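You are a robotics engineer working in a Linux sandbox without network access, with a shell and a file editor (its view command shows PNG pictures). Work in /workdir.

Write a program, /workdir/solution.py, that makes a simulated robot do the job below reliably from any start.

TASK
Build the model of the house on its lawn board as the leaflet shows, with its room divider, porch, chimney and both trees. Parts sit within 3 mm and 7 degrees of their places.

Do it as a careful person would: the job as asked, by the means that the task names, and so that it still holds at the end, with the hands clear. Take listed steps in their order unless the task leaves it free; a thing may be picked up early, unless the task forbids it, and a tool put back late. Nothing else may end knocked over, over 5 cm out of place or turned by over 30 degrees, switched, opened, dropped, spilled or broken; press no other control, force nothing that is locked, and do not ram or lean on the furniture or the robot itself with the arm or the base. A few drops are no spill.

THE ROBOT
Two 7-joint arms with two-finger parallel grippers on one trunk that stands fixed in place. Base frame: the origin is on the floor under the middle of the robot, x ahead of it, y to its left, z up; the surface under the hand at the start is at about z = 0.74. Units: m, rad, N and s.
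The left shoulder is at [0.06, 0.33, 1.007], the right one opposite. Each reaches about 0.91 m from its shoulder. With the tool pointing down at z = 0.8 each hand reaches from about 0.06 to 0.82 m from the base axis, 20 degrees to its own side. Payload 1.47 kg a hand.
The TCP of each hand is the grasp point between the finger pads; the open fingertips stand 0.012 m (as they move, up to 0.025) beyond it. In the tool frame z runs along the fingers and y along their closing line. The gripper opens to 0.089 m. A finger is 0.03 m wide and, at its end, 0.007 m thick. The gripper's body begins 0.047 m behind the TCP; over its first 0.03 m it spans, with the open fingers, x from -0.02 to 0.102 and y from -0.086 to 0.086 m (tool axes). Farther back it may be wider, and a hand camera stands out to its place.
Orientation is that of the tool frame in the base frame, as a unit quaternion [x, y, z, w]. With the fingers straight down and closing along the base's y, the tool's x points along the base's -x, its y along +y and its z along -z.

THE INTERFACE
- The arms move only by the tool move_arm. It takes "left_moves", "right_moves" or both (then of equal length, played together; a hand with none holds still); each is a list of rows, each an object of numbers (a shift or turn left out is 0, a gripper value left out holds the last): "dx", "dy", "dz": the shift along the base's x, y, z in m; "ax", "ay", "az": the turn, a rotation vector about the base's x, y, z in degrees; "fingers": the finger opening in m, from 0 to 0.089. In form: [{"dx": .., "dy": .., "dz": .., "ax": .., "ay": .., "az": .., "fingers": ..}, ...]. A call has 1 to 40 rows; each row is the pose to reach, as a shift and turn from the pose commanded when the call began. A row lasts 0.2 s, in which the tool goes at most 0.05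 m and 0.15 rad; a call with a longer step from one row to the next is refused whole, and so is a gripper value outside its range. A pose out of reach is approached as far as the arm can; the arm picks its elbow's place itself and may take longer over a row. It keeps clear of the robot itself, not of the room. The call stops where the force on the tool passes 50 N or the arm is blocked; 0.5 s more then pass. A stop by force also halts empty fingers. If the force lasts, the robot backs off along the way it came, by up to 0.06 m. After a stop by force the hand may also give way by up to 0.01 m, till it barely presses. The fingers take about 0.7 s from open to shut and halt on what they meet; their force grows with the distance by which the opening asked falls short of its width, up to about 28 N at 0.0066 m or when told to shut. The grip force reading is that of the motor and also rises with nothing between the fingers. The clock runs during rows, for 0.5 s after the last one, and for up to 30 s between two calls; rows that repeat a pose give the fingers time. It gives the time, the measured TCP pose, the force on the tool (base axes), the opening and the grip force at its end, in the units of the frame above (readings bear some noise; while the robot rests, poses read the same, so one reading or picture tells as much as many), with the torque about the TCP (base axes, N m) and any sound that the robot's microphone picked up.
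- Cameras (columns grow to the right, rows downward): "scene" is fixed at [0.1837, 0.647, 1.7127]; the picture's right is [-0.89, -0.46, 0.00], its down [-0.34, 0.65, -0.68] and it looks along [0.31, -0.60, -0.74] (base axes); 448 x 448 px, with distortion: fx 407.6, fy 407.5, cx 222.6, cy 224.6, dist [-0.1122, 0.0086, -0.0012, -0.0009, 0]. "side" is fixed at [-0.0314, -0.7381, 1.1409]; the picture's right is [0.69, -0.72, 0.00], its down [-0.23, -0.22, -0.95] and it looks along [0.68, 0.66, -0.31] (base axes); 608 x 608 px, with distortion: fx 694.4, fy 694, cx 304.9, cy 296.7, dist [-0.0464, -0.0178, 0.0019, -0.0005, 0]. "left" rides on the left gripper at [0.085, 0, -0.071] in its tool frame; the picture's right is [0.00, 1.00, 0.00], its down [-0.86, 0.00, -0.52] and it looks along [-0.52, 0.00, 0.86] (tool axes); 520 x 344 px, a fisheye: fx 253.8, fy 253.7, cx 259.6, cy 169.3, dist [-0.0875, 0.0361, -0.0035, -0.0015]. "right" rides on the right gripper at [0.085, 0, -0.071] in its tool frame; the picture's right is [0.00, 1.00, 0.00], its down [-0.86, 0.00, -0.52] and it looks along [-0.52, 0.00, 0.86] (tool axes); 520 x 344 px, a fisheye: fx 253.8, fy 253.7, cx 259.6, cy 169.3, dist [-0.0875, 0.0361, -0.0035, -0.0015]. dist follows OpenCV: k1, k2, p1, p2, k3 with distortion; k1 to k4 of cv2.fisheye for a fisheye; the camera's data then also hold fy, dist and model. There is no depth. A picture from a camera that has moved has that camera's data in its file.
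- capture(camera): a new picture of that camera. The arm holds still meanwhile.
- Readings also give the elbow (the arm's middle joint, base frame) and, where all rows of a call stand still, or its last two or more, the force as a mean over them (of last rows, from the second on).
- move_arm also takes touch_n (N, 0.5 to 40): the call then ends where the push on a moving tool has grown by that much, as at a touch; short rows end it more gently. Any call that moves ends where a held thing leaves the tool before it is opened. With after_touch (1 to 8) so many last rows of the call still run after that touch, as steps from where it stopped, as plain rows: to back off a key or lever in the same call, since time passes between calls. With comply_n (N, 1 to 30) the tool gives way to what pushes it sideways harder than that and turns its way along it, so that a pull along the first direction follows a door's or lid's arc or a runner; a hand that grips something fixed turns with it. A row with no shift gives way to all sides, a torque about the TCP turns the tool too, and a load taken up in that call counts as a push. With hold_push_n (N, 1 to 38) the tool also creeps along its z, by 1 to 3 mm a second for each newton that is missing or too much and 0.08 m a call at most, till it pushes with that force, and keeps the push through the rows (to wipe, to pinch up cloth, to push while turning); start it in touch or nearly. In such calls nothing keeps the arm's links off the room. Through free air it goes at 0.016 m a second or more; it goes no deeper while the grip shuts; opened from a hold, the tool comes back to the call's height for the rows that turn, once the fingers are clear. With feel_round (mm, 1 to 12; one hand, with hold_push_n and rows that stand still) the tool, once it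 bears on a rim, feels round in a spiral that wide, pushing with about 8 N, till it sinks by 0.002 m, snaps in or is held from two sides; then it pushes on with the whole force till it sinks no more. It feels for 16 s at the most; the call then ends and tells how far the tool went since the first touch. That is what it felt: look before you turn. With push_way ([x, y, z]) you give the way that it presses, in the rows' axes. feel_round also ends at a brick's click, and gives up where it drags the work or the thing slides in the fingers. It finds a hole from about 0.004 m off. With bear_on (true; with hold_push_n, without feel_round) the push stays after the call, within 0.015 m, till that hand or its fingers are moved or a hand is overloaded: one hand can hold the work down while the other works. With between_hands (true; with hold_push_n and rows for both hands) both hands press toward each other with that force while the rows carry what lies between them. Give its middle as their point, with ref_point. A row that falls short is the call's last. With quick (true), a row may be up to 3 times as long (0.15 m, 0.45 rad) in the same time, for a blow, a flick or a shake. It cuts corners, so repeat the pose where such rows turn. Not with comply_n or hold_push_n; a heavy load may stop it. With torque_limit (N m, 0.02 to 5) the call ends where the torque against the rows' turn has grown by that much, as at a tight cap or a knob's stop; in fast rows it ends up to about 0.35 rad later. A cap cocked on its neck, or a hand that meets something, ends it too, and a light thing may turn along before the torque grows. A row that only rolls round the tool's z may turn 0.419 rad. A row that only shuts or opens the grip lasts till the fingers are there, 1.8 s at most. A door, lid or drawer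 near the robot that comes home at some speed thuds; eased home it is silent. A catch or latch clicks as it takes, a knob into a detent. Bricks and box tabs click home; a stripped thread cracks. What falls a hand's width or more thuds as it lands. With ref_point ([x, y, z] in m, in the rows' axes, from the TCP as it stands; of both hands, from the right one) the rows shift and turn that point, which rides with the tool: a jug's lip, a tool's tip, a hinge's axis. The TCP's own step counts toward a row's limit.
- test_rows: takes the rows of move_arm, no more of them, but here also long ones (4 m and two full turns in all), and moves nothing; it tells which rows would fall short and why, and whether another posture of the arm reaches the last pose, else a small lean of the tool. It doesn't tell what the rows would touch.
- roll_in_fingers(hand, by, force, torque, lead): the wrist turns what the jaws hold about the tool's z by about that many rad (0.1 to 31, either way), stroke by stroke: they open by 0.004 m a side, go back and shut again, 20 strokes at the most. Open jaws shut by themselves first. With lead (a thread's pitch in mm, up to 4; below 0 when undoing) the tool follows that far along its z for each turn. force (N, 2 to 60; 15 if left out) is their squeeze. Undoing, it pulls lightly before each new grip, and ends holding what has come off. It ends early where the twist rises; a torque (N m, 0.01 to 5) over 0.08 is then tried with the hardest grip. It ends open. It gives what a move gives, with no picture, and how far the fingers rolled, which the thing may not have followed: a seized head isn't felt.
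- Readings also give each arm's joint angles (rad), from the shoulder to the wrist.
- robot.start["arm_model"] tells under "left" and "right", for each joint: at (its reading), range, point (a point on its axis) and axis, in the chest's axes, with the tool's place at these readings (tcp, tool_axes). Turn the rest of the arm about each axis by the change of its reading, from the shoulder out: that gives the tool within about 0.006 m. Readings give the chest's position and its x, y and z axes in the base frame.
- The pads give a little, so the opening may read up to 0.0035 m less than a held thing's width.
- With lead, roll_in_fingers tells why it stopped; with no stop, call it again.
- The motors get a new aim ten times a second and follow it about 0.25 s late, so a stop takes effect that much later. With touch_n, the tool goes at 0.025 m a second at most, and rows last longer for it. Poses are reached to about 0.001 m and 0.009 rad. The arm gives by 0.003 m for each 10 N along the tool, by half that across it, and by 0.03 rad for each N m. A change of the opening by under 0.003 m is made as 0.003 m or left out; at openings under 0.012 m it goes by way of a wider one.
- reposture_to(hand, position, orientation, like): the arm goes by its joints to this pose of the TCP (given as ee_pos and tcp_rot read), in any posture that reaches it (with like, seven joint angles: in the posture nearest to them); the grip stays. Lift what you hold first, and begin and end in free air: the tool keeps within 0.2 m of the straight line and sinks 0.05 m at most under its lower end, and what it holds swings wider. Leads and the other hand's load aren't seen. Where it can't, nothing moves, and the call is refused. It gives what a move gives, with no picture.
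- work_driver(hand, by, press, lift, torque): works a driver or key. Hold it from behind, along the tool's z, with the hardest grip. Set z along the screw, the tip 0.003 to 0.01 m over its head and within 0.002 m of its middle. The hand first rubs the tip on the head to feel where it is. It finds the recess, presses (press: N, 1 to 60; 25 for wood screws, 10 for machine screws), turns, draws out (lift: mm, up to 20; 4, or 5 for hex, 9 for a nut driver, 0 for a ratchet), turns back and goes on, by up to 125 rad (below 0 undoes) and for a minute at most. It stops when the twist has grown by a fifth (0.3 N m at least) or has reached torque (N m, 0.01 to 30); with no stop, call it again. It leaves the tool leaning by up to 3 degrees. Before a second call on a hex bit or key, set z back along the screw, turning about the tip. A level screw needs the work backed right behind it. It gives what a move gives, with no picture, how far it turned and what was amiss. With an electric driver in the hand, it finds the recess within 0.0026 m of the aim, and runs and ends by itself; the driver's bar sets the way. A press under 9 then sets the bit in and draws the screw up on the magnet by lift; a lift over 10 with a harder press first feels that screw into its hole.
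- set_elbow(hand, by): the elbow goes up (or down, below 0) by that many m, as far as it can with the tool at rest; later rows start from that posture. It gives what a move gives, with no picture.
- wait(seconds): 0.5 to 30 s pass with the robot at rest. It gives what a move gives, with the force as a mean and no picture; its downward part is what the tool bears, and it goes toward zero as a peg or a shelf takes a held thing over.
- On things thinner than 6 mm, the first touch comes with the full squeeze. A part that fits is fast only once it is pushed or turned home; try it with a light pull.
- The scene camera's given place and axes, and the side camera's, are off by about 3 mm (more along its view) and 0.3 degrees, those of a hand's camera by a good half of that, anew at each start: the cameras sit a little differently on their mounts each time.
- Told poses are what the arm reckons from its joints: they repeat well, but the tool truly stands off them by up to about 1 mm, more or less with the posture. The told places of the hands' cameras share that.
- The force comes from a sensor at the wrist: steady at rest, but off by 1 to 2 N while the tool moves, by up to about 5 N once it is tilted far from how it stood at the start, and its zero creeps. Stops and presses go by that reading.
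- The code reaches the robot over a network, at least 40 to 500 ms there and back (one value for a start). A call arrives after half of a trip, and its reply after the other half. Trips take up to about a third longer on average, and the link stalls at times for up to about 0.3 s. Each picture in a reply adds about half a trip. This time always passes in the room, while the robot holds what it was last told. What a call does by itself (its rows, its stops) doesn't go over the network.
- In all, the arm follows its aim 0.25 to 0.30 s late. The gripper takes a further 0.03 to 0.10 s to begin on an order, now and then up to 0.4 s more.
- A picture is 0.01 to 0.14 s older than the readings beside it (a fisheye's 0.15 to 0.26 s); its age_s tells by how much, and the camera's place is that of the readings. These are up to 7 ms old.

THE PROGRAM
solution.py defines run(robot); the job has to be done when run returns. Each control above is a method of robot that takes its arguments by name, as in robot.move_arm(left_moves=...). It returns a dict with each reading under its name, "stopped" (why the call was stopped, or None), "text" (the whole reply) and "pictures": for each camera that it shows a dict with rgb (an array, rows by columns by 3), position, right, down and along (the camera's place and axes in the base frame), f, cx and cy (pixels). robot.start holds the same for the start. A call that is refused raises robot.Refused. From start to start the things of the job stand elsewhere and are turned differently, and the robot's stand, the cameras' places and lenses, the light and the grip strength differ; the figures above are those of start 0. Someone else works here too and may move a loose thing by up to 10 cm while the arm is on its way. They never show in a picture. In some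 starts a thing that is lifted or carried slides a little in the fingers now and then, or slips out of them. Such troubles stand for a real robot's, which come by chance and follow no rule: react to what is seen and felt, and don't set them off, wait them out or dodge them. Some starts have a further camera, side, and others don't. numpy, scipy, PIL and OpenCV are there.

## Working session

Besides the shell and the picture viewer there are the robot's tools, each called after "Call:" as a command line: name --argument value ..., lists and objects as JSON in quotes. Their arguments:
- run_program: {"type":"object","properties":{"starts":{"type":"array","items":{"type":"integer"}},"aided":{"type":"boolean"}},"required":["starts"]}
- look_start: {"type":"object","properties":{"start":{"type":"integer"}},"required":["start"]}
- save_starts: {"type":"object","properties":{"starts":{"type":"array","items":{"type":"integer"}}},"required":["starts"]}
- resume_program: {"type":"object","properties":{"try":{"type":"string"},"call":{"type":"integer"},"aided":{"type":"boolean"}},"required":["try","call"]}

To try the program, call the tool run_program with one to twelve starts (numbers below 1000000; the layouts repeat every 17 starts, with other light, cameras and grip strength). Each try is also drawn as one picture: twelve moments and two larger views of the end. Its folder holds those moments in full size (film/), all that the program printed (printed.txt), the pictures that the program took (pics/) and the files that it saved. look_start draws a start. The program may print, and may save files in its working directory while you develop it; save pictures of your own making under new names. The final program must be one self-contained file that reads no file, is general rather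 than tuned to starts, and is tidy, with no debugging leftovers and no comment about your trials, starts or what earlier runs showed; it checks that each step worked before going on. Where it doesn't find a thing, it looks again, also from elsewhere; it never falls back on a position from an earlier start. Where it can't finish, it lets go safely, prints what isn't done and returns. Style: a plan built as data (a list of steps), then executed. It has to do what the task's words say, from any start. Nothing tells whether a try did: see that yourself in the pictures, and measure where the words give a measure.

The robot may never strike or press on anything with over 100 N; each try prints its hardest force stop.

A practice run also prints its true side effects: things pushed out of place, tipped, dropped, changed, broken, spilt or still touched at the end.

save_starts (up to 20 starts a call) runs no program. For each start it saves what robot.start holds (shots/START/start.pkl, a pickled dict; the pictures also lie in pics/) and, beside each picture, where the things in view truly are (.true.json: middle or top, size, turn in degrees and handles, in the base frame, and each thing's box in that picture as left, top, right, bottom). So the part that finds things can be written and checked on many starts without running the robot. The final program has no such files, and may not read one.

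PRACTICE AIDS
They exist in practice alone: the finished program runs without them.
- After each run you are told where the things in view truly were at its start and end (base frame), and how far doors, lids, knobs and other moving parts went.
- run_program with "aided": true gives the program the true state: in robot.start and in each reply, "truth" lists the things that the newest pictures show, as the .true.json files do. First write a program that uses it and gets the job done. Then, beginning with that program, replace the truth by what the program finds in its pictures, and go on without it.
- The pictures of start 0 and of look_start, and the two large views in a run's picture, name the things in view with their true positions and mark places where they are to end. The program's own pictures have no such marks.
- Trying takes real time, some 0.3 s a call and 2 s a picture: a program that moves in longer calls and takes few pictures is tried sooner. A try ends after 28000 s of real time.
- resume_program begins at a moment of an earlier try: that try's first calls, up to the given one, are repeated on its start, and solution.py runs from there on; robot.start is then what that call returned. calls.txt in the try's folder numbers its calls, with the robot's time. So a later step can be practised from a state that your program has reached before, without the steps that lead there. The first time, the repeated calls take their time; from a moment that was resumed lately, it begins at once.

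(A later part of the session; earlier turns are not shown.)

```bash
cd /workdir; cat src/5_scene.py
```

```text
# ---------------------------------------------------------------------------- the table

LEVEL = np.array([1, 1, 0.3]), np.array([0.15, 0.15, 1])      # how freely a resting thing shifts and turns
# How a part may slide in the fingers: down and across (mm), and round their closing line (degrees).
SLIDES = [(down, across, angle) for down in range(11) for across in (0, -4, 4) for angle in range(-6, 7, 2)
          if not across or (down % 3 == 0 and angle % 4 == 0)]
# How it may stand wrong in a socket: too high (mm), and leaning about its x and y (degrees).
LEANS = [size * way for size in (2, 4, 6, 8) for way in (X, Y, -Y, Z, -Z)]


class Scene:
    """What is believed to be on the table, kept up to date from pictures."""

    def __init__(self):
        self.table, self.area = 0.74, None      # its height, and the corners of where things may be laid
        self.bounds = np.array([(0.2, -0.7), (0.95, 0.7)])      # and of where they are looked for
        self.stands = {name: Thing(name, SHAPES[name]) for name in ("board", "rack", "holder")}
        self.parts = [Thing(name, SHAPES[name], place, self.stands[stand])
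                      for stand, stock in STOCK.items() for name, place in stock]
        self.parts += [Thing(name, SHAPES[name]) for name in ("roof", "canopy", "maple", "fir")]
        self.everything = [*self.stands.values(), *self.parts]

    @property
    def known(self):
        return [thing for thing in self.everything if (thing.base or thing).local is not None]

    @property
    def loose(self):
        """The things that rest on the table by themselves, found or not."""
        return [thing for thing in self.everything if thing.base is None]

    @property
    def strays(self):
        """The parts that have been seen outside any socket."""
        return [part for part in self.parts if part.base is None and part.local is not None]

    def group(self, root):
        return [root, *(part for part in self.parts if part.base is root)]

    def cloud(self, without=()):
        return np.vstack([apply(thing.frame, thing.shape.cloud) for thing in self.known if thing not in without])

    def around(self, part):
        """The other things that may be under a part or beside it."""
        return [thing for thing in self.known if thing is not part
                and np.linalg.norm((thing.middle - part.middle)[:2]) < thing.shape.radius + part.shape.radius]

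    def settle(self, part, without=()):
        """Lets the model of a part sink, and tip by a few degrees, until it rests on what is under it."""
        for _ in range(3):
            points = apply(part.frame, part.shape.facing(-part.frame[2, :3]))
            centre, heights = apply(part.frame, part.shape.centre), points[:, 2] - self.table
            for thing in set(self.around(part)) - set(without):
                downward = np.tile(-thing.frame[2, :3], (len(points), 1))
                reach = thing.shape.cast(apply(inverse(thing.frame), points + 0.006 * Z), downward)[0]
                heights = np.minimum(heights, reach - 0.006)
            levers = np.c_[np.cross(points - centre, Z)[:, :2], np.ones(len(points))]
            change = linprog(Z, -levers, heights, bounds=[(-0.08, 0.08), (-0.08, 0.08), (-1, 1)]).x
            part.frame = shifted(turned(part.frame, turn(change * [1, 1, 0]), centre), change * Z)

    def dropped(self, part, frame):
        """Where a part would come to rest from some pose."""
        model = Thing(part.name, part.shape, frame)
        for _ in range(3):
            self.settle(model, [part])
        return model.frame

    def is_propped(self, part):
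        """Whether the model of a part touches two things, so that it may be leaning."""
        points = apply(part.frame, part.shape.cloud)
        gaps = [thing.shape.depth(apply(inverse(thing.frame), points)).min() for thing in self.around(part)]
        return np.sum(np.abs([points[:, 2].min() - self.table, *gaps]) < 4.5 * MM) > 1

    def is_socketed(self, part):
        """Whether the model of a part has its foot in a slot or a hole."""
        foot = apply(part.frame, part.shape.hull[part.shape.hull[:, 2] < MM] * [0.7, 0.3, 0])
        for stand in set(self.around(part)) & set(self.stands.values()):
            points = apply(inverse(stand.frame), foot)
            colours = stand.shape.cast(points + 0.02 * Z, np.tile(-Z, (len(points), 1)))[1]
            if part.frame[2, 2] > 0.9 and -0.012 < points[:, 2].min() < -0.003 and COLOUR_NAMES.index("hole") in colours:
                return True
        return False

    def measure(self, root, views):
        """Fits a loose thing to the pictures, at rest if they allow it; gives the edge points found and sought."""
        group = self.group(root)
        if root.name in self.stands:
            root.frame = upright(root.frame)
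            return sum(fit([Freedom(group, 4 * LEVEL[0], [1, 1, 3] * LEVEL[1])], views, self.known).values())
        counts = fit([Freedom(group, [4, 4, 2], 3)], views, self.known)[root]
        if self.is_socketed(root):
            return counts
        free, needed = root.frame, 0.9 if self.is_propped(root) else 0.7 * (counts[0] > 0.8 * counts[1])
        self.settle(root)
        at_rest = fit([Freedom(group, [4, 4, 0.4], [0.2, 0.2, 3])], views, self.known, reaches=(5, 3, 2, 2))[root]
        if at_rest[0] >= needed * counts[0]:
            return at_rest
        root.frame = free
        return counts

    def weigh(self, root, views):
        """Measures a loose thing; gives how much speaks for it being there, and the share of its edges found."""
        found, sought = self.measure(root, views)
        edges, colours = found / max(sought, 1), colour_match(self.group(root), views, self.known)[0]
        if sought < 12 or edges < 0.5 or colours < (0.2 if edges > 0.8 else 0.45):
            return 0, 0
        return found * edges ** 3 * colours, edges

    def track(self, part, base, views, settled=False, levels=()):
        """Fits a part that is held or stands in a socket, with the stand under it; gives the share of edges found.

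        A settled part keeps its pose unless another fits clearly better.  Levels are heights at which it may rest.
        """
        if part.base.name == "tool":
            tool, tilt = part.base.frame, 1.5 if part.name in ROUND else 0.5
            spreads, axes, pivot = ([1, 0.3, 1], [tilt, 1.2, tilt]), tool[:3, :3], apply(tool, 0.012 * Z)
            origin, down = tool @ part.grasped, unit(-axes[2] * [1, 0, 1])
            jumps = [(np.r_[fall * down + across * np.cross(Y, down), 0, angle, 0],
                      0.2 * fall + 2.5 * abs(across) + (1.2 if fall > 2 else 2.5) * abs(angle))
                     for fall, across, angle in SLIDES]
        else:
            origin, spreads, axes, pivot = part.frame, (1, 2), part.frame[:3, :3], part.frame[:3, 3]
            jumps = [(np.r_[0, 0, lean, 0], 0.7 * np.linalg.norm(lean)) for lean in LEANS]
        tight, usual = (Freedom([part], *np.multiply(scale, spreads), axes, pivot) for scale in (0.1, 1))
        others = [Freedom([view], 1.5, 0.3, pivot=view.origin) for view in views[1:]]
        if base:
            others.append(Freedom([each for each in self.group(base) if each is not part], 2 * LEVEL[0], LEVEL[1]))
        sought = fit([tight, *others], views, self.known, reaches=(6, 4, 2, 2))[part][1]
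        margin = 5 + 0.1 * sought if settled else 4

        def worth(trial):
            part.frame, doubt = trial
            rests = any(abs(part.frame[2, 3] - level) < 1.4 * MM for level in levels)
            return support(part, views, self.known) - doubt + rests * (margin + 10)

        trials = [(part.frame, 0)] + [(usual.moved(origin, np.r_[jump[:3] * MM, np.radians(jump[3:])]), margin + doubt)
                                      for jump, doubt in jumps if sought > 15]
        part.frame, jumped = max(trials, key=worth)
        freedom = usual if jumped or not settled else tight
        found, sought = fit([freedom], views, self.known, reaches=(3, 2, 2))[part]
        return (found + 3) / (sought + 5)

    def candidates(self, root, views):
        """Poses in which a loose thing would explain colours that nothing else in these pictures does."""
        root.frame = np.eye(4)
        search = Search(self.group(root), views, self.known, self.bounds)

        def guesses(rotations, heights):
            return search.guesses(np.array([root.resting(rotation, self.table + height * MM)
                                            for rotation in rotations for height in heights]))

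        if root.name in self.stands:
            return search.improve(guesses([np.eye(3)], [0]), (12, 12, 0), (0, 0, 12))[:2]
        level = search.improve(guesses(root.attitudes(), (0, 0, 10, 20, 20)), (12, 12, 0), (0, 0, 12))
        askew = guesses([*root.attitudes() * 20, *Rotation.random(100, 0).as_matrix()], (0, 10, 20, 40, 60, 80))
        return [*level[:6], *search.improve(level, (6, 6, 6), (10, 10, 10))[:2],
                *search.improve(askew, (10, 10, 10), (20, 20, 20), rounds=12)[:3]]

    def locate(self, root, views, shunned=()):
        """Finds a loose thing in these pictures, first of all where it was seen last, but not at shunned points."""
        results = [(0, 0, root.local)]

        def consider(frames, shunned=()):
            for root.frame in frames:
                worth = self.weigh(root, views)
                if worth[0] > 0 and all(np.linalg.norm(root.middle - point) > 0.02 for point in shunned):
                    results.append((*worth, root.frame))
            return max(results, key=lambda result: result[0])

        worth, share, frame = consider([] if root.local is None else [root.local])
        if share < (0.6 if root.name in self.stands else 0.78):
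            worth, share, frame = consider(self.candidates(root, views), shunned)
        flips = [turned(np.eye(4), about(X, 180), root.shape.middle + rise * MM * Z) for rise in (0, FOOT / 2)]
        if worth and root.name == "canopy":     # it looks the same either way up
            frame = frame @ flips[0] if frame[2, 2] < 0 else frame
        elif worth and root.name not in (*self.stands, *ROUND[1:]) and frame[2, 2] < 0.9 + 0.2 * (len(results) > 2):
            worth, share, frame = consider(frame @ flips, shunned)
        root.local = frame
        if worth and root.name == "roof":
            self.turn_roof(root, views)
        return worth > 0

    def turn_roof(self, roof, views):
        """Turns the model of the roof so that its chimney hole is on the dark patch."""
        votes = 0
        for view, side in itertools.product(views, (1, -1)):
            points = np.array([(end * (50 + x), side * (28 + y), RIDGE + 5.6 - PITCH * (28 + y))
                               for end in (side, -side) for x in (-4, 0, 4) for y in (-4, 0, 4)])
            points = apply(roof.frame, points * MM)
            if visible(view, points, self.known).all():
                hole, slates = np.split(np.log(view.colours(view.project(points)[None])[0] + 6), 2)
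                votes += side * (min(abs(hole.mean() - slates.mean()), 0.6) - 0.15)
        if votes < -0.2:
            roof.frame = roof.frame @ socket(0, 0, 180, 0)

    def chart(self, views):
        """Notes where things may be laid: among those that are there, and to their sides if the table is bare there."""
        footprint = self.cloud()[:, :2]
        self.area = np.array([footprint.min(axis=0), footprint.max(axis=0)])
        near, far = self.area[:, 0]
        self.bounds = np.array([(self.front_edge(views) + 0.006, self.area[0, 1] - 0.25),
                                (max(far, self.stands["board"].middle[0] + 0.18), self.area[1, 1] + 0.25)])
        for end, more in ((0, -0.14), (1, 0.14)):
            strip = np.array([(x, self.area[end, 1] + share * more, self.table)
                              for x in np.linspace(near, (near + far) / 2, 8) for share in (0.3, 0.6, 1)])
            bare = [(view.likeness(view.colours(view.project(strip)[None])[0], np.array(TABLE_COLOUR)) > 0.5)
                    & visible(view, strip, self.known) for view in views]
            self.area[end, 1] += more * (np.any(bare, axis=0).mean() > 0.9)

    def front_edge(self, views):
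        """Where the table ends: at the strongest change of brightness on the near side of the things."""
        xs = self.area[0, 0] - np.arange(0, 0.15, 0.003)
        grid = np.array([[(x, y, self.table) for y in np.linspace(-0.3, 0.3, 40)] for x in xs])
        changes = []
        for view in views:
            shown = view.shows(view.project(grid))
            brightness = np.log(view.colours(view.project(grid)).mean(axis=-1) + 6)
            changes.append(np.sum((brightness[:-2] - brightness[2:]) * (shown[:-2] & shown[2:]), axis=1))
        return xs[1 + np.abs(np.sum(changes, axis=0)).argmax()]

    def review(self, view):
        """Notices loose things that someone has moved, and finds them again if they are in view."""
        for root in self.loose:
            if root.local is not None:
                share, size = colour_match(self.group(root), [view], self.known)
                if share < 0.55 and size > 300:
                    self.locate(root, [view])
```

```bash
cd /workdir; cat src/3_vision.py
```

```text
# ---------------------------------------------------------------------------- the gripper

def finger_reach(opening):
    """How far the fingertips stand beyond the TCP."""
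    return np.sqrt(0.055 ** 2 - (opening / 2 - 0.009) ** 2) - 0.0292


@lru_cache(maxsize=None)
def finger_shape(opening):
    """The two fingers in the tool's frame."""
    inner, tip = opening / 2 / MM + 0.2, finger_reach(opening) / MM - 2.5
    outline = [(-16, tip - 40), (16, tip - 40), (16, tip - 2.7), (13.3, tip), (-13.3, tip), (-16, tip - 2.7)]
    return Shape([solid for side in (-1, 1) for solid in (
        plate(outline, (side * inner, side * (inner + 5.9)), "black"),
        box((-8, 8), (side * (inner + 4), side * (inner + 12.7)), (tip - 40, tip - 8), "black"))])


def gripper_boxes(opening):
    """Boxes around the fingers, knuckles, body, camera and wrist: lower and upper corners."""
    inner, tip = opening / 2 / MM, finger_reach(opening) / MM
    boxes = []
    for half, ys, zs in ((15, (0, 7), (tip - 42, tip)), (10, (0, 14), (tip - 42, tip - 8)),
                         (18, (3, 20), (tip - 58, tip - 41)), (18, (3, 34), (-50, tip - 52)),
                         (12, (3, 44), (-60, tip - 59))):
        for side in (-1, 1):
            low, high = sorted(side * (inner + y) for y in ys)
            boxes.append([(-half, low, zs[0]), (half, high, zs[1])])
    boxes += [[(-22, -58, -75), (22, 58, -46)], [(-38, -58, -140), (38, 58, -70)],
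              [(66, -24, -98), (106, 24, -56)], [(30, -10, -135), (85, 10, -85)],
              [(-68, -24, -135), (-30, 24, -95)], [(-48, -48, -200), (48, 48, -135)],
              [(-85, -85, -310), (85, 85, -200)]]
    return np.array(boxes) * MM


@lru_cache(maxsize=None)
def gripper_shade(opening):
    """All of the gripper that can hide something from a camera, fingers apart."""
    boxes = gripper_boxes(opening)[4:-1] / MM
    return Shape([box(*zip(*corners), "black") for corners in boxes], spacing=20 * MM)


# ---------------------------------------------------------------------------- vision

COLOUR_TABLE = np.array(list(COLOURS.values()))
TABLE_COLOUR, BLACK, UNKNOWN = COLOUR_NAMES.index("table"), COLOUR_NAMES.index("black"), -1
COARSE = 2          # pixels to a cell of the colour maps


class View:
    """One picture of a hand camera."""

    def __init__(self, picture, correction):
        axes = np.array([picture["right"], picture["down"], picture["along"]]).T
        self.frame = pose(picture["position"], Rotation.from_matrix(axes).as_matrix()) @ correction
        self.image = np.asarray(picture["rgb"], np.float32)
        self.focal = np.array([picture["f"], picture.get("fy", picture["f"])])
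        self.centre = np.array([picture["cx"], picture["cy"]])
        self.distortion = np.append(np.asarray(picture["dist"])[::-1], 1)
        self.grey, self.table, self.grippers = None, None, []
        self._maps = None

    @property
    def origin(self):
        return self.frame[:3, 3]

    def project(self, points):
        local = (points - self.origin) @ self.frame[:3, :3]
        aside = np.hypot(local[..., 0], local[..., 1]) + 1e-12
        angle = np.minimum(np.arctan2(aside, local[..., 2]), 1.5)
        scale = angle * np.polyval(self.distortion, angle ** 2) / aside
        return local[..., :2] * scale[..., None] * self.focal + self.centre

    def rays(self, pixels):
        flat = (pixels - self.centre) / self.focal
        bent = np.linalg.norm(flat, axis=-1, keepdims=True)
        angles = np.linspace(0, 1.5, 300)
        angle = np.interp(bent, angles * np.polyval(self.distortion, angles ** 2), angles)
        return np.concatenate([unit(flat) * np.sin(angle), np.cos(angle)], axis=-1) @ self.frame[:3, :3].T

    def shows(self, pixels, border=0):
        size = np.array(self.image.shape[1::-1]) - 1
        inside = np.all((pixels >= border) & (pixels <= size - border), axis=-1)
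        return inside & (np.linalg.norm(pixels - self.centre, axis=-1) < 250 - border)

    def colours(self, pixels):
        maps = pixels.astype(np.float32)
        return cv2.remap(self.image, maps[..., 0], maps[..., 1], cv2.INTER_LINEAR,
                         borderMode=cv2.BORDER_REPLICATE)

    def tints(self, colours):
        logs = np.log(colours * (140 / self.grey) + 6) - np.log(146)
        return np.stack([logs[..., 0] - logs[..., 1], logs[..., 2] - logs[..., 1], logs.mean(axis=-1)], axis=-1)

    def likeness(self, colours, kinds, shade=0):
        """How much colours look like those of the kit, from 0 to 1; shade is an allowance for dark ones."""
        table = COLOUR_TABLE[kinds]
        misfit = self.tints(colours) - table[..., :3]
        misfit = np.sum((misfit / table[..., 3:] / (1 + shade * np.maximum(-misfit[..., 2:], 0))) ** 2, axis=-1)
        return np.where(kinds == UNKNOWN, 0.5, 1 / (1 + (misfit / 9) ** 2))

    def cast(self, rays, things):
        """Distance, colour and surface normal of what the model holds along these rays."""
        distance = np.where(rays[:, 2] < -0.05, (self.table - self.origin[2]) / np.minimum(rays[:, 2], -0.05), 9.0)
        colour = np.where(distance < 9, TABLE_COLOUR, UNKNOWN)
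        normal = np.tile(Z, (len(rays), 1))
        for thing in dict.fromkeys((*things, *self.grippers)):
            towards = thing.middle - self.origin
            near = np.flatnonzero(towards @ towards - np.maximum(rays @ towards, 0) ** 2 < thing.shape.radius ** 2)
            if len(near):
                rotation = thing.frame[:3, :3]
                reach, kind, facing = thing.shape.cast(apply(inverse(thing.frame), self.origin), rays[near] @ rotation)
                first = reach < distance[near]
                near = near[first]
                distance[near], normal[near] = reach[first], facing[first] @ rotation.T
                colour[near] = kind[first]
        return distance, colour, normal

    def balance(self, things, widths, with_tint):
        """Adjusts grey, the table's colour in this picture, by those pixels that look as expected."""
        pixels = np.mgrid[10:self.image.shape[1]:12, 10:self.image.shape[0]:12].reshape(2, -1).T
        rays = self.rays(pixels)
        distance, kinds, _ = self.cast(rays, things)
        usable = self.shows(pixels, 8) & (kinds != BLACK) & (distance < 0.6) \
            & (self.origin[0] + distance * rays[:, 0] > 0.42)
        colours = self.colours(pixels[None])[0][usable]
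        for width in widths:
            misfit = self.tints(colours) - COLOUR_TABLE[kinds[usable], :3]
            alike = (np.abs(misfit[:, :2]).max(axis=1) < width) & (colours[:, 1] > 50)
            if alike.sum() > 20:
                red, blue, bright = np.median(misfit[alike], axis=0)
                self.grey = self.grey * np.exp(bright + with_tint * (np.array([red, 0, blue]) - (red + blue) / 3))

    def maps(self):
        """Rays of a coarse grid of pixels, and the likeness of each cell to each colour."""
        if self._maps is None:
            small = cv2.resize(self.image, None, fx=1 / COARSE, fy=1 / COARSE, interpolation=cv2.INTER_AREA)
            cells = np.stack(np.meshgrid(*map(np.arange, small.shape[1::-1])), axis=-1)
            pixels = (cells + 0.5) * COARSE - 0.5
            likeness = self.likeness(small[:, :, None], np.arange(len(COLOURS)))
            self._maps = self.rays(pixels), self.shows(pixels), likeness.astype(np.float32)
        return self._maps


def find_edges(view, thing, things, reach, shade=0):
    """Points on a thing's visible edges, their sideways directions in pixels per metre, how many
    pixels that way the picture has its edge, and how much each can be trusted."""
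    shape = thing.shape
    sight = apply(inverse(thing.frame), view.origin) - shape.edge_points
    first, second = (np.sum(normals * sight, axis=1) > 0 for normals in shape.edge_normals)
    span = np.linalg.norm(np.cross(shape.edge_ways, sight), axis=1) / np.sum(sight ** 2, axis=1)
    spacing = 4 if shape.radius > 0.09 else 2
    keep = ((first != second) | (first & shape.edge_sharp)) & (shape.edge_rank * span * view.focal[0] > spacing)
    points, ways = apply(thing.frame, shape.edge_points[keep]), shape.edge_ways[keep] @ thing.frame[:3, :3].T
    keep = view.shows(view.project(points), 4)
    points, ways = points[keep], ways[keep]

    sight = points - view.origin
    distance = np.linalg.norm(sight, axis=1)
    aside = unit(np.cross(sight, ways))
    nudge = aside * (distance * 1.5 / view.focal[0])[:, None]
    hit = view.cast(unit(np.vstack([sight, sight - nudge, sight + nudge])), things)
    depth, kinds, normals = (np.split(values, 3) for values in hit)
    differ = (kinds[1] != kinds[2]) | (np.sum(normals[1] * normals[2], axis=1) < 0.8) \
        | (np.abs(depth[1] - depth[2]) > 0.01)
    keep = (depth[0] > distance - 0.5 * MM) & differ & ((kinds[1] != BLACK) | (kinds[2] != BLACK))
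    if not keep.any():
        return np.zeros((0, 3)), np.zeros((0, 3)), np.zeros(0), np.zeros(0), np.zeros(0, bool)
    points, ways, aside, before, after = (v[keep] for v in (points, ways, aside, kinds[1], kinds[2]))

    pixels = view.project(points)
    along = unit(view.project(points + 0.1 * MM * ways) - pixels)
    across = along[:, ::-1] * [1, -1]
    scale = np.sum((view.project(points + 0.1 * MM * aside) - pixels) * across, axis=1) / (0.1 * MM)
    across *= np.sign(scale)[:, None]
    steps = np.arange(-reach - 2.5, reach + 2.6, 0.5)
    lines = pixels[:, None] + steps[:, None] * across[:, None]
    colours = sum(view.colours(lines + k * along[:, None]) for k in (-1, 0, 1)) / 3
    change = np.linalg.norm(colours[:, 4:] - colours[:, :-4], axis=2)
    lower, middle, upper = change[:, 2:-4], change[:, 3:-3], change[:, 4:-2]
    likely = (view.likeness(colours[:, :-10], before[:, None], shade) + 0.1) \
        * (view.likeness(colours[:, 10:], after[:, None], shade) + 0.1)
    worth = middle / (middle + 20) * np.sqrt(likely) * ((middle >= lower) & (middle > upper) & (middle > 5))
    best = np.arange(len(points)), np.argmax(worth / (1 + (steps[5:-5] / reach) ** 2), axis=1)
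    finer = 0.25 * (lower - upper)[best] / np.minimum((lower + upper - 2 * middle)[best], -1e-6)
    offsets = steps[5:-5][best[1]] + np.clip(finer, -0.25, 0.25)
    return points, aside * np.abs(scale)[:, None], offsets, worth[best], before != after


class Freedom:
    """Things, or a camera, that may be off as one: by about shift (mm) and tilt (degrees)."""

    def __init__(self, members, shift, tilt, axes=np.eye(3), pivot=None):
        self.members, self.axes = members, axes
        self.pivot = members[0].middle if pivot is None else pivot
        self.spread = np.r_[np.ones(3) * MM * shift, np.ones(3) * np.radians(tilt)]

    def slopes(self, points, ways):
        return np.hstack([ways @ self.axes, np.cross(points - self.pivot, ways) @ self.axes])

    def moved(self, frame, change):
        return shifted(turned(frame, turn(self.axes @ change[3:]), self.pivot), self.axes @ change[:3])


def fit(freedoms, views, things, reaches=(8, 5, 3, 2, 2)):
    """Moves things and cameras until the model's edges lie on those in the pictures.

    Gives, for each of the things, how many of its edge points were found and how many were sought.
    """
    starts = {member: member.frame for freedom in freedoms for member in freedom.members}
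    movers = [member for member in starts if isinstance(member, Thing)]
    pairs, things = list(itertools.product(views, movers)), [*movers, *things]
    stiffness = np.diag(np.concatenate([freedom.spread for freedom in freedoms]) ** -2)
    change = np.zeros(len(stiffness))
    for reach in reaches:
        found = [find_edges(view, thing, things, reach) for view, thing in pairs]
        slopes = np.vstack([np.hstack([each.slopes(*edges[:2]) * ((thing in each.members) - (view in each.members))
                                       for each in freedoms]) for (view, thing), edges in zip(pairs, found)])
        offsets, worth, distinct = (np.concatenate([edges[k] for edges in found]) for k in (2, 3, 4))
        step = np.zeros(len(change))
        for width in np.geomspace(reach, max(0.7, reach / 4), 5):
            weights = worth / (1 + ((offsets - slopes @ step) / width) ** 2) ** 2
            step = np.linalg.solve(slopes.T @ (slopes * weights[:, None]) + stiffness,
                                   slopes.T @ (weights * offsets) - stiffness @ change)
        change += step
        for member, frame in starts.items():
            for freedom, share in zip(freedoms, change.reshape(-1, 6)):
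                frame = freedom.moved(frame, share) if member in freedom.members else frame
            member.frame = frame
    agree = distinct & (np.abs(offsets - slopes @ step) < 1.3) & (worth > 0.15)
    owners = np.repeat([movers.index(thing) for _, thing in pairs], [len(edges[0]) for edges in found])
    return {thing: np.array([agree[owners == k].sum(), distinct[owners == k].sum()]) for k, thing in enumerate(movers)}


def support(thing, views, things):
    """By how many the edge points of a thing that the pictures bear out exceed those that they don't."""
    found = (find_edges(view, thing, things, 2, shade=1.2)[2:] for view in views)
    return sum(distinct @ (2 * worth * np.exp(-offsets ** 2 / 2) - 0.6) for offsets, worth, distinct in found)


def visible(view, points, things):
    sight = points - view.origin
    free = view.cast(unit(sight), things)[0] > np.linalg.norm(sight, axis=1) - 1.5 * MM
    return free & view.shows(view.project(points))


def colour_match(group, views, things, count=200):
    """The share of a group's visible surface that has the right colour, and its size in pixels."""
    right = size = 0
    for view, thing in itertools.product(views, group):
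        shape, frame = thing.shape, thing.frame
        points, normals = apply(frame, shape.points[:count]), shape.normals[:count] @ frame[:3, :3].T
        sight = view.origin - points
        pixels = np.maximum(np.sum(sight * normals, axis=1), 0) / np.linalg.norm(sight, axis=1) ** 3 \
            * shape.area / count * view.focal[0] ** 2 * visible(view, points, [*group, *things])
        right += pixels @ view.likeness(view.colours(view.project(points)[None])[0], shape.point_colours[:count])
        size += pixels.sum()
    return right / max(size, 1), size


class Evidence:
    """How much better a group of things would explain a picture, within some bounds, than the rest of the model."""

    def __init__(self, view, others, bounds):
        self.view = view
        self.rays, valid, likeness = view.maps()
        depth, colour, _ = view.cast(self.rays.reshape(-1, 3), others)
        self.depth, colour = depth.reshape(valid.shape), colour.reshape(valid.shape)
        spots = (view.origin + self.rays * self.depth[..., None])[..., :2]
        self.inside = np.all((spots > bounds[0]) & (spots < bounds[1] + 0.03), axis=-1)
        outline = cv2.morphologyEx(colour.astype(np.int16), cv2.MORPH_GRADIENT, np.ones((3, 3), np.uint8)) > 0
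        gain = likeness - np.maximum(np.take_along_axis(likeness, colour[..., None], axis=2), 0.35)
        doubtful = outline | (spots[..., 0] < bounds[0, 0])
        self.gain = np.where(doubtful[..., None], np.minimum(gain, 0), gain) * (valid & (colour != BLACK))[..., None]

    def seeds(self, colour):
        """Origins and directions of the rays to the cells that have this colour and are unexplained."""
        cells = cv2.erode((self.gain[..., colour] > 0.3).astype(np.uint8), np.ones((2, 2), np.uint8))
        rays = self.rays[(cells > 0) & self.inside]
        return np.hstack([np.tile(self.view.origin, (len(rays), 1)), rays])

    def score(self, points, normals, colours, areas):
        """The gain, in pixels, from surface points of several trial poses."""
        view = self.view
        sight = view.origin - points
        distance = np.linalg.norm(sight, axis=-1)
        cells = np.floor((view.project(points) + 0.5) / COARSE).astype(int)
        column, row = (np.clip(cells[..., k], 0, self.depth.shape[1 - k] - 1) for k in (0, 1))
        seen = (column == cells[..., 0]) & (row == cells[..., 1]) & (distance < self.depth[row, column] + 0.006)
        pixels = np.maximum(np.sum(sight * normals, axis=-1), 0) / distance ** 3 * areas * view.focal[0] ** 2
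        return np.sum(self.gain[row, column, colours] * pixels * seen, axis=-1), np.sum(pixels * seen, axis=-1)


class Search:
    """Looks for a group of things by their colours, trying many poses of the first of them."""

    def __init__(self, group, views, things, bounds):
        self.bounds, self.random = bounds, np.random.default_rng(int(views[-1].image.sum()))
        self.evidence = [Evidence(view, [thing for thing in things if thing not in group], bounds) for view in views]
        self.places = [np.eye(4) if thing is group[0] else inverse(group[0].frame) @ thing.frame for thing in group]
        count = 150 if len(group) == 1 else 80
        parts = [(apply(place, shape.points[:count]), shape.normals[:count] @ place[:3, :3].T,
                  shape.point_colours[:count], np.full(count, shape.area / count))
                 for place, shape in zip(self.places, (thing.shape for thing in group))]
        self.points, self.normals, self.colours, self.areas = map(np.concatenate, zip(*parts))
        self.middle, self.is_round = group[0].shape.middle, TURNS_ALIKE.get(group[0].name, 2) > 2
        self.axis = np.outer((0, 2), self.middle)

    def rate(self, frames):
        """Gain and visible size, in pixels, at each of these poses."""
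        rotations = np.swapaxes(frames[:, :3, :3], 1, 2)
        points, normals = self.points @ rotations + frames[:, None, :3, 3], self.normals @ rotations
        return np.sum([each.score(points, normals, self.colours, self.areas) for each in self.evidence], axis=0)

    def guesses(self, rests, count=4000):
        """Poses, turned and slid from resting ones, that cover a pixel of one of the group's main colours."""
        shares = np.bincount(self.colours, self.areas * (self.colours != COLOUR_NAMES.index("soil")))
        colours, found = np.flatnonzero(shares > 0.4 * shares.max()), [np.zeros((0, 4, 4))]
        for colour in colours:
            seeds = np.vstack([each.seeds(colour) for each in self.evidence])
            if len(seeds):
                seeds, frames, points = (self.random.choice(each, count // len(colours))
                                         for each in (seeds, rests, self.points[self.colours == colour]))
                frames[:, :3, :3] = turn(self.random.uniform(0, 2 * np.pi, (len(frames), 1)) * Z) @ frames[:, :3, :3]
                points = np.einsum("nij,nj->ni", frames[:, :3, :3], points)
                reach = (points[:, 2] + frames[:, 2, 3] - seeds[:, 2]) / seeds[:, 5]
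                frames[:, :2, 3] = (seeds[:, :3] + reach[:, None] * seeds[:, 3:] - points)[:, :2]
                found.append(frames)
        return np.concatenate(found)

    def best(self, frames, count):
        """The few of these poses that gain most, within the bounds and unlike each other; best first."""
        middles = (frames[:, :3, :3] @ self.middle + frames[:, :3, 3])[:, :2]
        frames, chosen = frames[np.all((middles > self.bounds[0]) & (middles < self.bounds[1]), axis=1)], []
        for frame in frames[np.argsort(-self.rate(frames)[0])[:1000]] if len(frames) else ():
            if len(chosen) < count and all(self.differ(frame, other) for other in chosen):
                chosen.append(frame)
        return np.reshape(chosen, (-1, 4, 4))

    def differ(self, first, second):
        """Whether two poses are unlike, whichever way the thing is turned round its own axis."""
        return np.abs(apply(first, self.axis) - apply(second, self.axis)).max() > 0.012 \
            or not self.is_round and abs(first[:3, 0] @ second[:3, 0]) < 0.92

    def improve(self, frames, shift, tilt, keep=12, rounds=7, tries=30):
        """Lets the best few poses climb by ever smaller random steps; best first."""
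        best = self.best(frames, keep)
        for size in np.geomspace(1, 0.12, rounds) if len(best) else ():
            steps = self.random.normal(size=(len(best) * tries, 6)) * np.r_[np.array(shift) * MM, np.radians(tilt)] * size
            steps[::tries] = 0
            trials = np.repeat(best, tries, axis=0)
            middles = trials[:, :3, :3] @ self.middle + trials[:, :3, 3] + steps[:, :3]
            trials[:, :3, :3] = turn(steps[:, 3:]) @ trials[:, :3, :3]
            trials[:, :3, 3] = middles - trials[:, :3, :3] @ self.middle
            gains = self.rate(trials)[0].reshape(len(best), tries)
            best = trials.reshape(len(best), tries, 4, 4)[np.arange(len(best)), gains.argmax(axis=1)]
        return self.best(best, keep)
```

```bash
cd /workdir; cat src/4_arms.py; cat src/2_models.py
```

```text
# ---------------------------------------------------------------------------- the arms

DOWN = np.diag([-1.0, 1.0, -1.0])
WIDE_OPEN = 0.089
HAND_LENGTH, WRIST_OFFSET, ARM_LENGTH = 0.247, 0.076, 0.649


class Arm:
    """The joints of one arm, and the poses that it can reach."""

    def __init__(self, start, side):
        model = start["arm_model"][side]
        chest = pose(start["chest position"], np.transpose(start["chest axes"]))
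        self.zero = np.array(model["at"])
        self.limits = np.transpose(model["range"]) + [[0.2], [-0.2]]
        self.limits[0, [3, 5]] = 0.55, 0.3      # the elbow and the wrist stay a little bent
        self.points = apply(chest, np.array(model["point"]))
        self.axes = unit(np.array(model["axis"]) @ chest[:3, :3].T)
        self.tool = chest @ pose(model["tcp"], np.transpose(model["tool_axes"]))
        self.shoulder = self.points[0]

    def stretch(self, tools):
        """How far the arm must be stretched for these poses of the tool; at 1 it is straight."""
        along = tools[..., :3, 2]
        way = self.shoulder - tools[..., :3, 3] + HAND_LENGTH * along
        height = np.sum(way * along, axis=-1)
        aside = np.linalg.norm(way - height[..., None] * along, axis=-1)
        return np.hypot(height, aside - WRIST_OFFSET) / ARM_LENGTH

    def roll(self, tools):
        """Roughly the angle of the last joint: zero when the camera is on the far side of the hand."""
        outward = tools[..., :3, 3] - HAND_LENGTH * tools[..., :3, 2] - self.shoulder
        sideways = np.cross(Z, outward)
        return np.arctan2(np.sum(tools[..., :3, 0] * sideways, axis=-1), -np.sum(tools[..., :3, 1] * sideways, axis=-1))

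    def forward(self, joints):
        frame, points, axes = np.eye(4), [], []
        for point, axis, rotation in zip(self.points, self.axes, turn(self.axes * (joints - self.zero)[:, None])):
            points.append(apply(frame, point))
            axes.append(frame[:3, :3] @ axis)
            frame = frame @ pose(point - rotation @ point, rotation)
        return frame @ self.tool, np.array(points), np.array(axes)

    def follow(self, path, joints):
        """The joint angles at the end of a path, with the elbow kept as it is; None if it is out of reach."""
        for goal in path:
            for _ in range(25):
                tool, points, axes = self.forward(joints)
                error = np.r_[goal[:3, 3] - tool[:3, 3], 0.3 * turn_vector(goal[:3, :3] @ tool[:3, :3].T)]
                if np.linalg.norm(error) < MM:
                    break
                slopes = np.vstack([np.cross(axes, tool[:3, 3] - points).T, 0.3 * axes.T]) * (np.arange(7) != 2)
                step = slopes.T @ np.linalg.solve(slopes @ slopes.T + 1e-4 * np.eye(6), error)
                joints = np.clip(joints + step * min(1, 0.4 / np.abs(step).max()), *self.limits)
            else:
                return None
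        return joints

    def posture(self, goal):
        """Joint angles with the elbow up that reach a pose, or None."""
        outward = goal[:3, 3] - HAND_LENGTH * goal[:3, 2] - self.shoulder
        heading, mirror = np.arctan2(outward[1], outward[0]), self.axes[0, 2]
        return self.follow([goal], np.array([heading * mirror, 0.4, 0, 1.5, 0, 1.2, -self.roll(goal) * mirror]))


class Hand:
    """Moves one gripper and knows where it is."""

    def __init__(self, robot, side):
        self.robot, self.side, self.arm = robot, side, Arm(robot.start, side)
        self.outward = np.sign(self.arm.shoulder[1])
        self.tool = Thing("tool", None)
        self.read(robot.start)
        self.mount = inverse(self.frame) @ View(robot.start["pictures"][side], np.eye(4)).frame
        self.correction, self.grey, self.pinch = np.eye(4), np.full(3, 140.0), None

    @property
    def frame(self):
        return self.tool.frame

    def read(self, reply):
        rotation = Rotation.from_quat(reply[f"{self.side}_tcp_rot"]).as_matrix()
        self.tool.frame = pose(reply[f"{self.side}_ee_pos"], rotation)
        self.width, self.joints = reply[f"{self.side}_grip_width"], np.array(reply[f"{self.side}_joint angles"])

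    def rows(self, path, **extra):
        rows, twist = [], np.zeros(3)
        for frame in path:
            shift = frame[:3, 3] - self.frame[:3, 3]
            short = np.degrees(turn_vector(frame[:3, :3] @ self.frame[:3, :3].T))
            twist = min(short, short - 360 * unit(short), key=lambda way: np.linalg.norm(way - twist))
            rows.append(dict(zip(("dx", "dy", "dz", "ax", "ay", "az"), np.r_[shift, twist].tolist()), **extra))
        return {f"{self.side}_moves": rows}

    def order(self, control, **arguments):
        try:
            reply = getattr(self.robot, control)(**arguments)
        except self.robot.Refused as refusal:
            raise Trouble(f"the {self.side} arm refused: {refusal}")
        if control != "test_rows":
            self.read(reply)
        return reply

    def can_follow(self, path):
        return "short" not in self.order("test_rows", **self.rows(path))["text"]

    def move(self, *corners, step=0.035, touch=None, **extra):
        """Goes through these poses in straight lines; tells whether it got there without a touch."""
        path = trace([self.frame, *corners], step) + [corners[-1]]
        for part in np.array_split(path, (len(path) + 19) // 20):
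            reply = self.order("move_arm", **self.rows(part, **extra), **({"touch_n": touch} if touch else {}))
            if reply["stopped"] and touch and "as much as was asked" in reply["stopped"]:
                return False
            if reply["stopped"]:
                raise Trouble(reply["stopped"].split(";")[0])
            if "out of reach" in reply["text"]:
                back = 0.015 * unit((self.arm.shoulder - self.frame[:3, 3]) * [1, 1, 0]) + 0.01 * Z
                self.order("move_arm", **self.rows([shifted(self.frame, back)] * 2), touch_n=5)
                raise Trouble(f"the {self.side} hand can't reach that far")
        if not touch and gap(self.frame, corners[-1])[0] > 0.003:       # the arm had given way to a push before
            self.order("move_arm", **self.rows(trace([self.frame, corners[-1]], 0.01)))
        return True

    def shift(self, way, **options):
        return self.move(shifted(self.frame, way), **options)

    def rub(self, way, force):
        """Moves along a way while pressing down, and lifts off."""
        path = trace([self.frame, shifted(self.frame, way)], 0.005)
        self.order("move_arm", **self.rows([self.frame] * 3 + path + path[-1:]), hold_push_n=force, push_way=[0, 0, -1])
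        with suppress(Trouble):     # to the robot, what both fingertips have pressed on counts as held
            self.shift(0.015 * Z, step=0.005)

    def grip(self, opening):
        self.order("move_arm", **self.rows([self.frame] * 2, fingers=float(opening)))

    def reposture(self, goal, joints):
        self.order("reposture_to", hand=self.side, position=goal[:3, 3].tolist(), like=joints.tolist(),
                   orientation=Rotation.from_matrix(goal[:3, :3]).as_quat().tolist())

    def outline(self):
        """The fingers and the rest of the gripper as things."""
        opening = round(self.width, 3)
        return [Thing("fingers", finger_shape(opening), self.frame), Thing("body", gripper_shade(opening), self.frame)]

    def look(self):
        view = View(self.robot.capture(camera=self.side)["pictures"][self.side], self.correction)
        self.tool.frame = view.frame @ inverse(self.mount @ self.correction)
        view.grey = self.grey
        return view

    def calibrate(self, views):
        """Finds how the camera really sits, from where the open fingers appear in its pictures."""
        errors = []
        for view in views:
            told = view.frame
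            fingers = Thing("fingers", finger_shape(round(self.width, 4)), told @ inverse(self.mount))
            others, view.grippers = view.grippers, []
            fit([Freedom([view], 3, 0.15, pivot=view.origin), Freedom([fingers], 0.01, 0.01)], [view], [],
                reaches=(10, 6, 4, 2, 2))
            error, view.frame, view.grippers = inverse(told) @ view.frame, told, others
            errors.append(np.r_[error[:3, 3], turn_vector(error[:3, :3])])
        error = np.median(errors, axis=0)
        self.correction, self.grey = pose(error[:3], turn(error[3:])), np.median([view.grey for view in views], axis=0)
        for view in views:
            view.frame = view.frame @ self.correction


# ---------------------------------------------------------------------------- the kit

# Mean and spread of log(red / green), log(blue / green) and log brightness, against the table.
COLOURS = {
    "table": (0.0, 0.0, -0.1, 0.018, 0.018, 0.17),
    "lawn": (-0.26, -0.5, -0.45, 0.03, 0.05, 0.18),
    "soil": (0.2, -0.2, -1.35, 0.06, 0.09, 0.2),
    "floor": (0.23, -0.4, -0.2, 0.025, 0.04, 0.2),
    "white": (0.01, -0.045, 0.0, 0.018, 0.028, 0.28),
    "hole": (0.15, -0.28, -1.3, 0.15, 0.2, 0.45),
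    "wood": (0.2, -0.32, -0.3, 0.03, 0.045, 0.28),
    "yellow": (0.22, -0.96, -0.45, 0.04, 0.13, 0.28),
    "cream": (0.06, -0.15, -0.25, 0.027, 0.04, 0.33),
    "blue": (-0.13, 0.09, -0.45, 0.027, 0.03, 0.3),
    "pane": (-0.05, 0.04, -0.8, 0.06, 0.07, 0.33),
    "red": (0.8, -0.15, -0.8, 0.13, 0.1, 0.3),
    "brick": (0.47, -0.14, -0.7, 0.08, 0.045, 0.25),
    "stone": (0.0, -0.03, -0.2, 0.018, 0.022, 0.25),
    "slate": (-0.05, 0.08, -0.65, 0.02, 0.027, 0.22),
    "orange": (0.5, -0.63, -0.5, 0.05, 0.07, 0.28),
    "bark": (0.22, -0.25, -0.85, 0.07, 0.08, 0.28),
    "needles": (-0.33, -0.24, -0.9, 0.05, 0.05, 0.25),
    "black": (0.01, -0.03, -1.4, 0.04, 0.06, 0.25),
}
COLOUR_NAMES = list(COLOURS)

FOOT = 8            # how deep a foot goes into its slot
BOARD_HEIGHT = 20
STAND_HEIGHT = 18
PITCH = 36 / 55     # slope of the roof
RIDGE = 48.5        # height of the roof's underside, at the ridge, over its lowest edge


def patch(xs, ys, colour, layer=1):
    """A coloured rectangle on a level face."""
    return box(xs, ys, (-1, 0.02 * layer), colour)


def bore(middle, radius):
    return lathe([(radius, -1), (radius, 0.06)], "hole", middle, sides=12)


def slot(middle, length, width=8):
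    (x, y), a, b = middle, length / 2 + 0.1, width / 2 + 0.1
    return patch((x - a, x + a), (y - b, y + b), "hole", layer=3)


def tab(middle, length, width=8, colour="wood", height=FOOT + 1):
    rings = [(-1, 0), (0, 3), (0, height)]
    return Solid([(middle + i * (length / 2 + less), j * (width / 2 + less), z)
                  for less, z in rings for i in (-1, 1) for j in (-1, 1)], colour)


def window(x):
    return box((x - 10.8, x + 10.8), (-4.1, 4.1), (34.3, 58), "pane")


def post(radius, height, colour):
    return lathe([(radius - 1, 0), (radius, 3), (radius, height)], colour)


def board_shape():
    solids = [box((-150, 150), (-100, 100), (-BOARD_HEIGHT, 0), "soil"),
              patch((-150, 150), (-100, 100), "lawn"), patch((-85.2, 85.2), (-30.1, 80.1), "floor", 2),
              patch((-40.2, 40.2), (-72, -30.1), "white", 2), patch((-16.2, 16.2), (-100, -72), "white", 2),
              slot((0, 76), 120), slot((0, -26), 16), slot((-35, 25), 8, 60), slot((50, 53), 18, 18)]
    for side in (-1, 1):
        solids += [slot((81 * side, 25), 8, 80), slot((43 * side, -26), 40),
                   bore((28 * side, -54), 5.2), bore((122 * side, -55), 4.1)]
    return Shape(solids, spacing=5 * MM)


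def roof_shape():
    def slab(section, side, ys, colour):
        return Solid([(x, side * y, RIDGE - PITCH * y + z) for x, z in section for y in ys], colour)

    solids = [box((-96, 96), (-4.8, 4.8), (RIDGE, 63), "slate"),
              slab(itertools.product((40, 60), (4.6, 5.7)), 1, (18, 38), "hole")]
    for side in (-1, 1):
        solids.append(slab(itertools.product((-96, 96), (0, 5.6)), side, (0, 66.2), "slate"))
        solids += [slab([(86 * end, 1), (92 * end, 1), (92 * end, -5.2), (91 * end, -5.2)], side, (0, 66), "white")
                   for end in (-1, 1)]
    return Shape(solids, spacing=4 * MM)


def make_shapes():
    ball = [(19 * np.sin(a), 45 - 19 * np.cos(a)) for a in np.linspace(0.15, np.pi - 0.15, 10)]
    tiers = [[(17, 26.3), (17, 34.3), (8.5, 46)], [(13.5, 44.5), (13.5, 51.5), (7, 66)],
             [(9, 64), (9, 69.5), (2.5, 85)]]
    return {
        "board": board_shape(),
        "rack": Shape([box((-82, 82), (-110, 110), (-STAND_HEIGHT, 0), "wood"),
                       slot((0, -88), 60), slot((-43, -44), 40), slot((43, -44), 40),
                       slot((0, 0), 120), slot((0, 44), 80), slot((0, 88), 80)], spacing=5 * MM),
        "holder": Shape([box((-80, 80), (-50, 50), (-STAND_HEIGHT, 0), "wood"),
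                         slot((-56, -28), 16), bore((0, -28), 5.2), bore((56, -28), 5.2),
                         bore((-56, 28), 4.1), bore((0, 28), 4.1), slot((56, 28), 18, 18)], spacing=4 * MM),
        "divider": Shape([box((-46.5, 46.5), (-4, 4), (FOOT, 68), "yellow"), tab(0, 60)]),
        "door": Shape([box((-12, 12), (-4, 4), (FOOT, 52), "red"), tab(0, 16)], spacing=2 * MM),
        "doorway wall": Shape([box((-76.5, -13), (-4, 4), (FOOT, 75), "cream"),
                               box((13, 76.5), (-4, 4), (FOOT, 75), "cream"),
                               box((-20, 20), (-4, 4), (54, 75), "cream"),
                               tab(-43, 40), tab(43, 40), window(-52), window(52)]),
        "window wall": Shape([box((-76.5, 76.5), (-4, 4), (FOOT, 75), "cream"), tab(0, 120),
                              window(-50), window(0), window(50)]),
        "gable": Shape([plate([(-55, FOOT), (55, FOOT), (55, 75), (0, 111), (-55, 75)], (-4, 4), "blue"),
                        tab(0, 80), window(0)]),
        "column": Shape([post(5, 56, "white"), lathe([(2.6, 55), (2.6, 61.5), (1.8, 64)], "white", sides=12)],
                        spacing=2 * MM),
        "canopy": Shape([box((-23, 23), (-40, 40), (0, 10), "slate")]
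                        + [lathe([(2.9, -0.06), (2.9, 10.06)], "hole", (0, y), 12) for y in (-28, 28)]),
        "roof": roof_shape(),
        "chimney": Shape([tab(0, 17.7, 17.7, "brick", 132), box((-11, 11), (-11, 11), (130.5, 136), "stone")]),
        "maple": Shape([post(4, 28, "bark"), lathe(ball, "orange", sides=24)], spacing=2 * MM),
        "fir": Shape([post(4, 28, "bark")] + [lathe(tier, "needles") for tier in tiers], spacing=2 * MM),
    }


SHAPES = make_shapes()
ROUND = ("column", "maple", "fir")
TURNS_ALIKE = {"roof": 1, "chimney": 4, **dict.fromkeys(ROUND, 24)}

# The ways in which a part can lie on a level surface: turns away from upright.
LYING = {"gable": [(X, 90), (Y, 90), (Y, 147)], "column": [(Y, 90)], "chimney": [(Y, 89)],
         "canopy": [(Y, 90), (X, 90)], "fir": [(Y, 101), (Y, 64)], "maple": [(Y, 70)],
         "roof": [(X, 145), (X, -145), (X, 180)]}


def socket(x, y, degrees=0, z=-FOOT):
    """The pose of a part on a board or stand, from millimetres."""
    return pose(np.array([x, y, z]) * MM, about(Z, degrees))


STOCK = {
    "rack": [("divider", socket(0, -88)), ("doorway wall", socket(0, -44)), ("window wall", socket(0, 0)),
             ("gable", socket(0, 44)), ("gable", socket(0, 88))],
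    "holder": [("door", socket(-56, -28)), ("column", socket(0, -28)), ("column", socket(56, -28)),
               ("chimney", socket(56, 28))],
}
TREE_SOCKETS = [socket(-56, 28), socket(0, 28)]


class Thing:
    """Something on the table and where it is believed to be; it moves with its base, if it has one."""

    def __init__(self, name, shape, local=None, base=None):
        self.name, self.shape, self.local, self.base = name, shape, local, base
        self.grasped = None     # its pose in the fingers when they took it

    @property
    def frame(self):
        return self.local if self.base is None else self.base.frame @ self.local

    @frame.setter
    def frame(self, frame):
        self.local = frame if self.base is None else inverse(self.base.frame) @ frame

    @property
    def middle(self):
        return apply(self.frame, self.shape.middle)

    def attach(self, base):
        frame, self.base = self.frame, base
        self.frame = frame

    def symmetries(self):
        count = TURNS_ALIKE.get(self.name, 2)
        return np.array([pose(rotation=about(Z, 360 * k / count)) for k in range(count)])

    def attitudes(self):
        """The rotations in which it can rest on the table."""
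        return [np.eye(3), *(about(*way) for way in LYING.get(self.name, [(X, 90), (Y, 90), (X, 180)]))]

    def resting(self, rotation, level):
        """The pose over the origin in which it touches a level surface."""
        return pose((0, 0, level - (self.shape.hull @ rotation[2]).min()), rotation)

    def error(self, goal):
        """Distance and angle from a pose, allowing for its symmetry."""
        distance = np.linalg.norm(self.middle - apply(goal, self.shape.middle))
        if self.name in ROUND:
            return distance, slant(self.frame[:3, 2], goal[:3, 2])
        return distance, min(gap(self.frame, goal @ symmetry)[1] for symmetry in self.symmetries())
```

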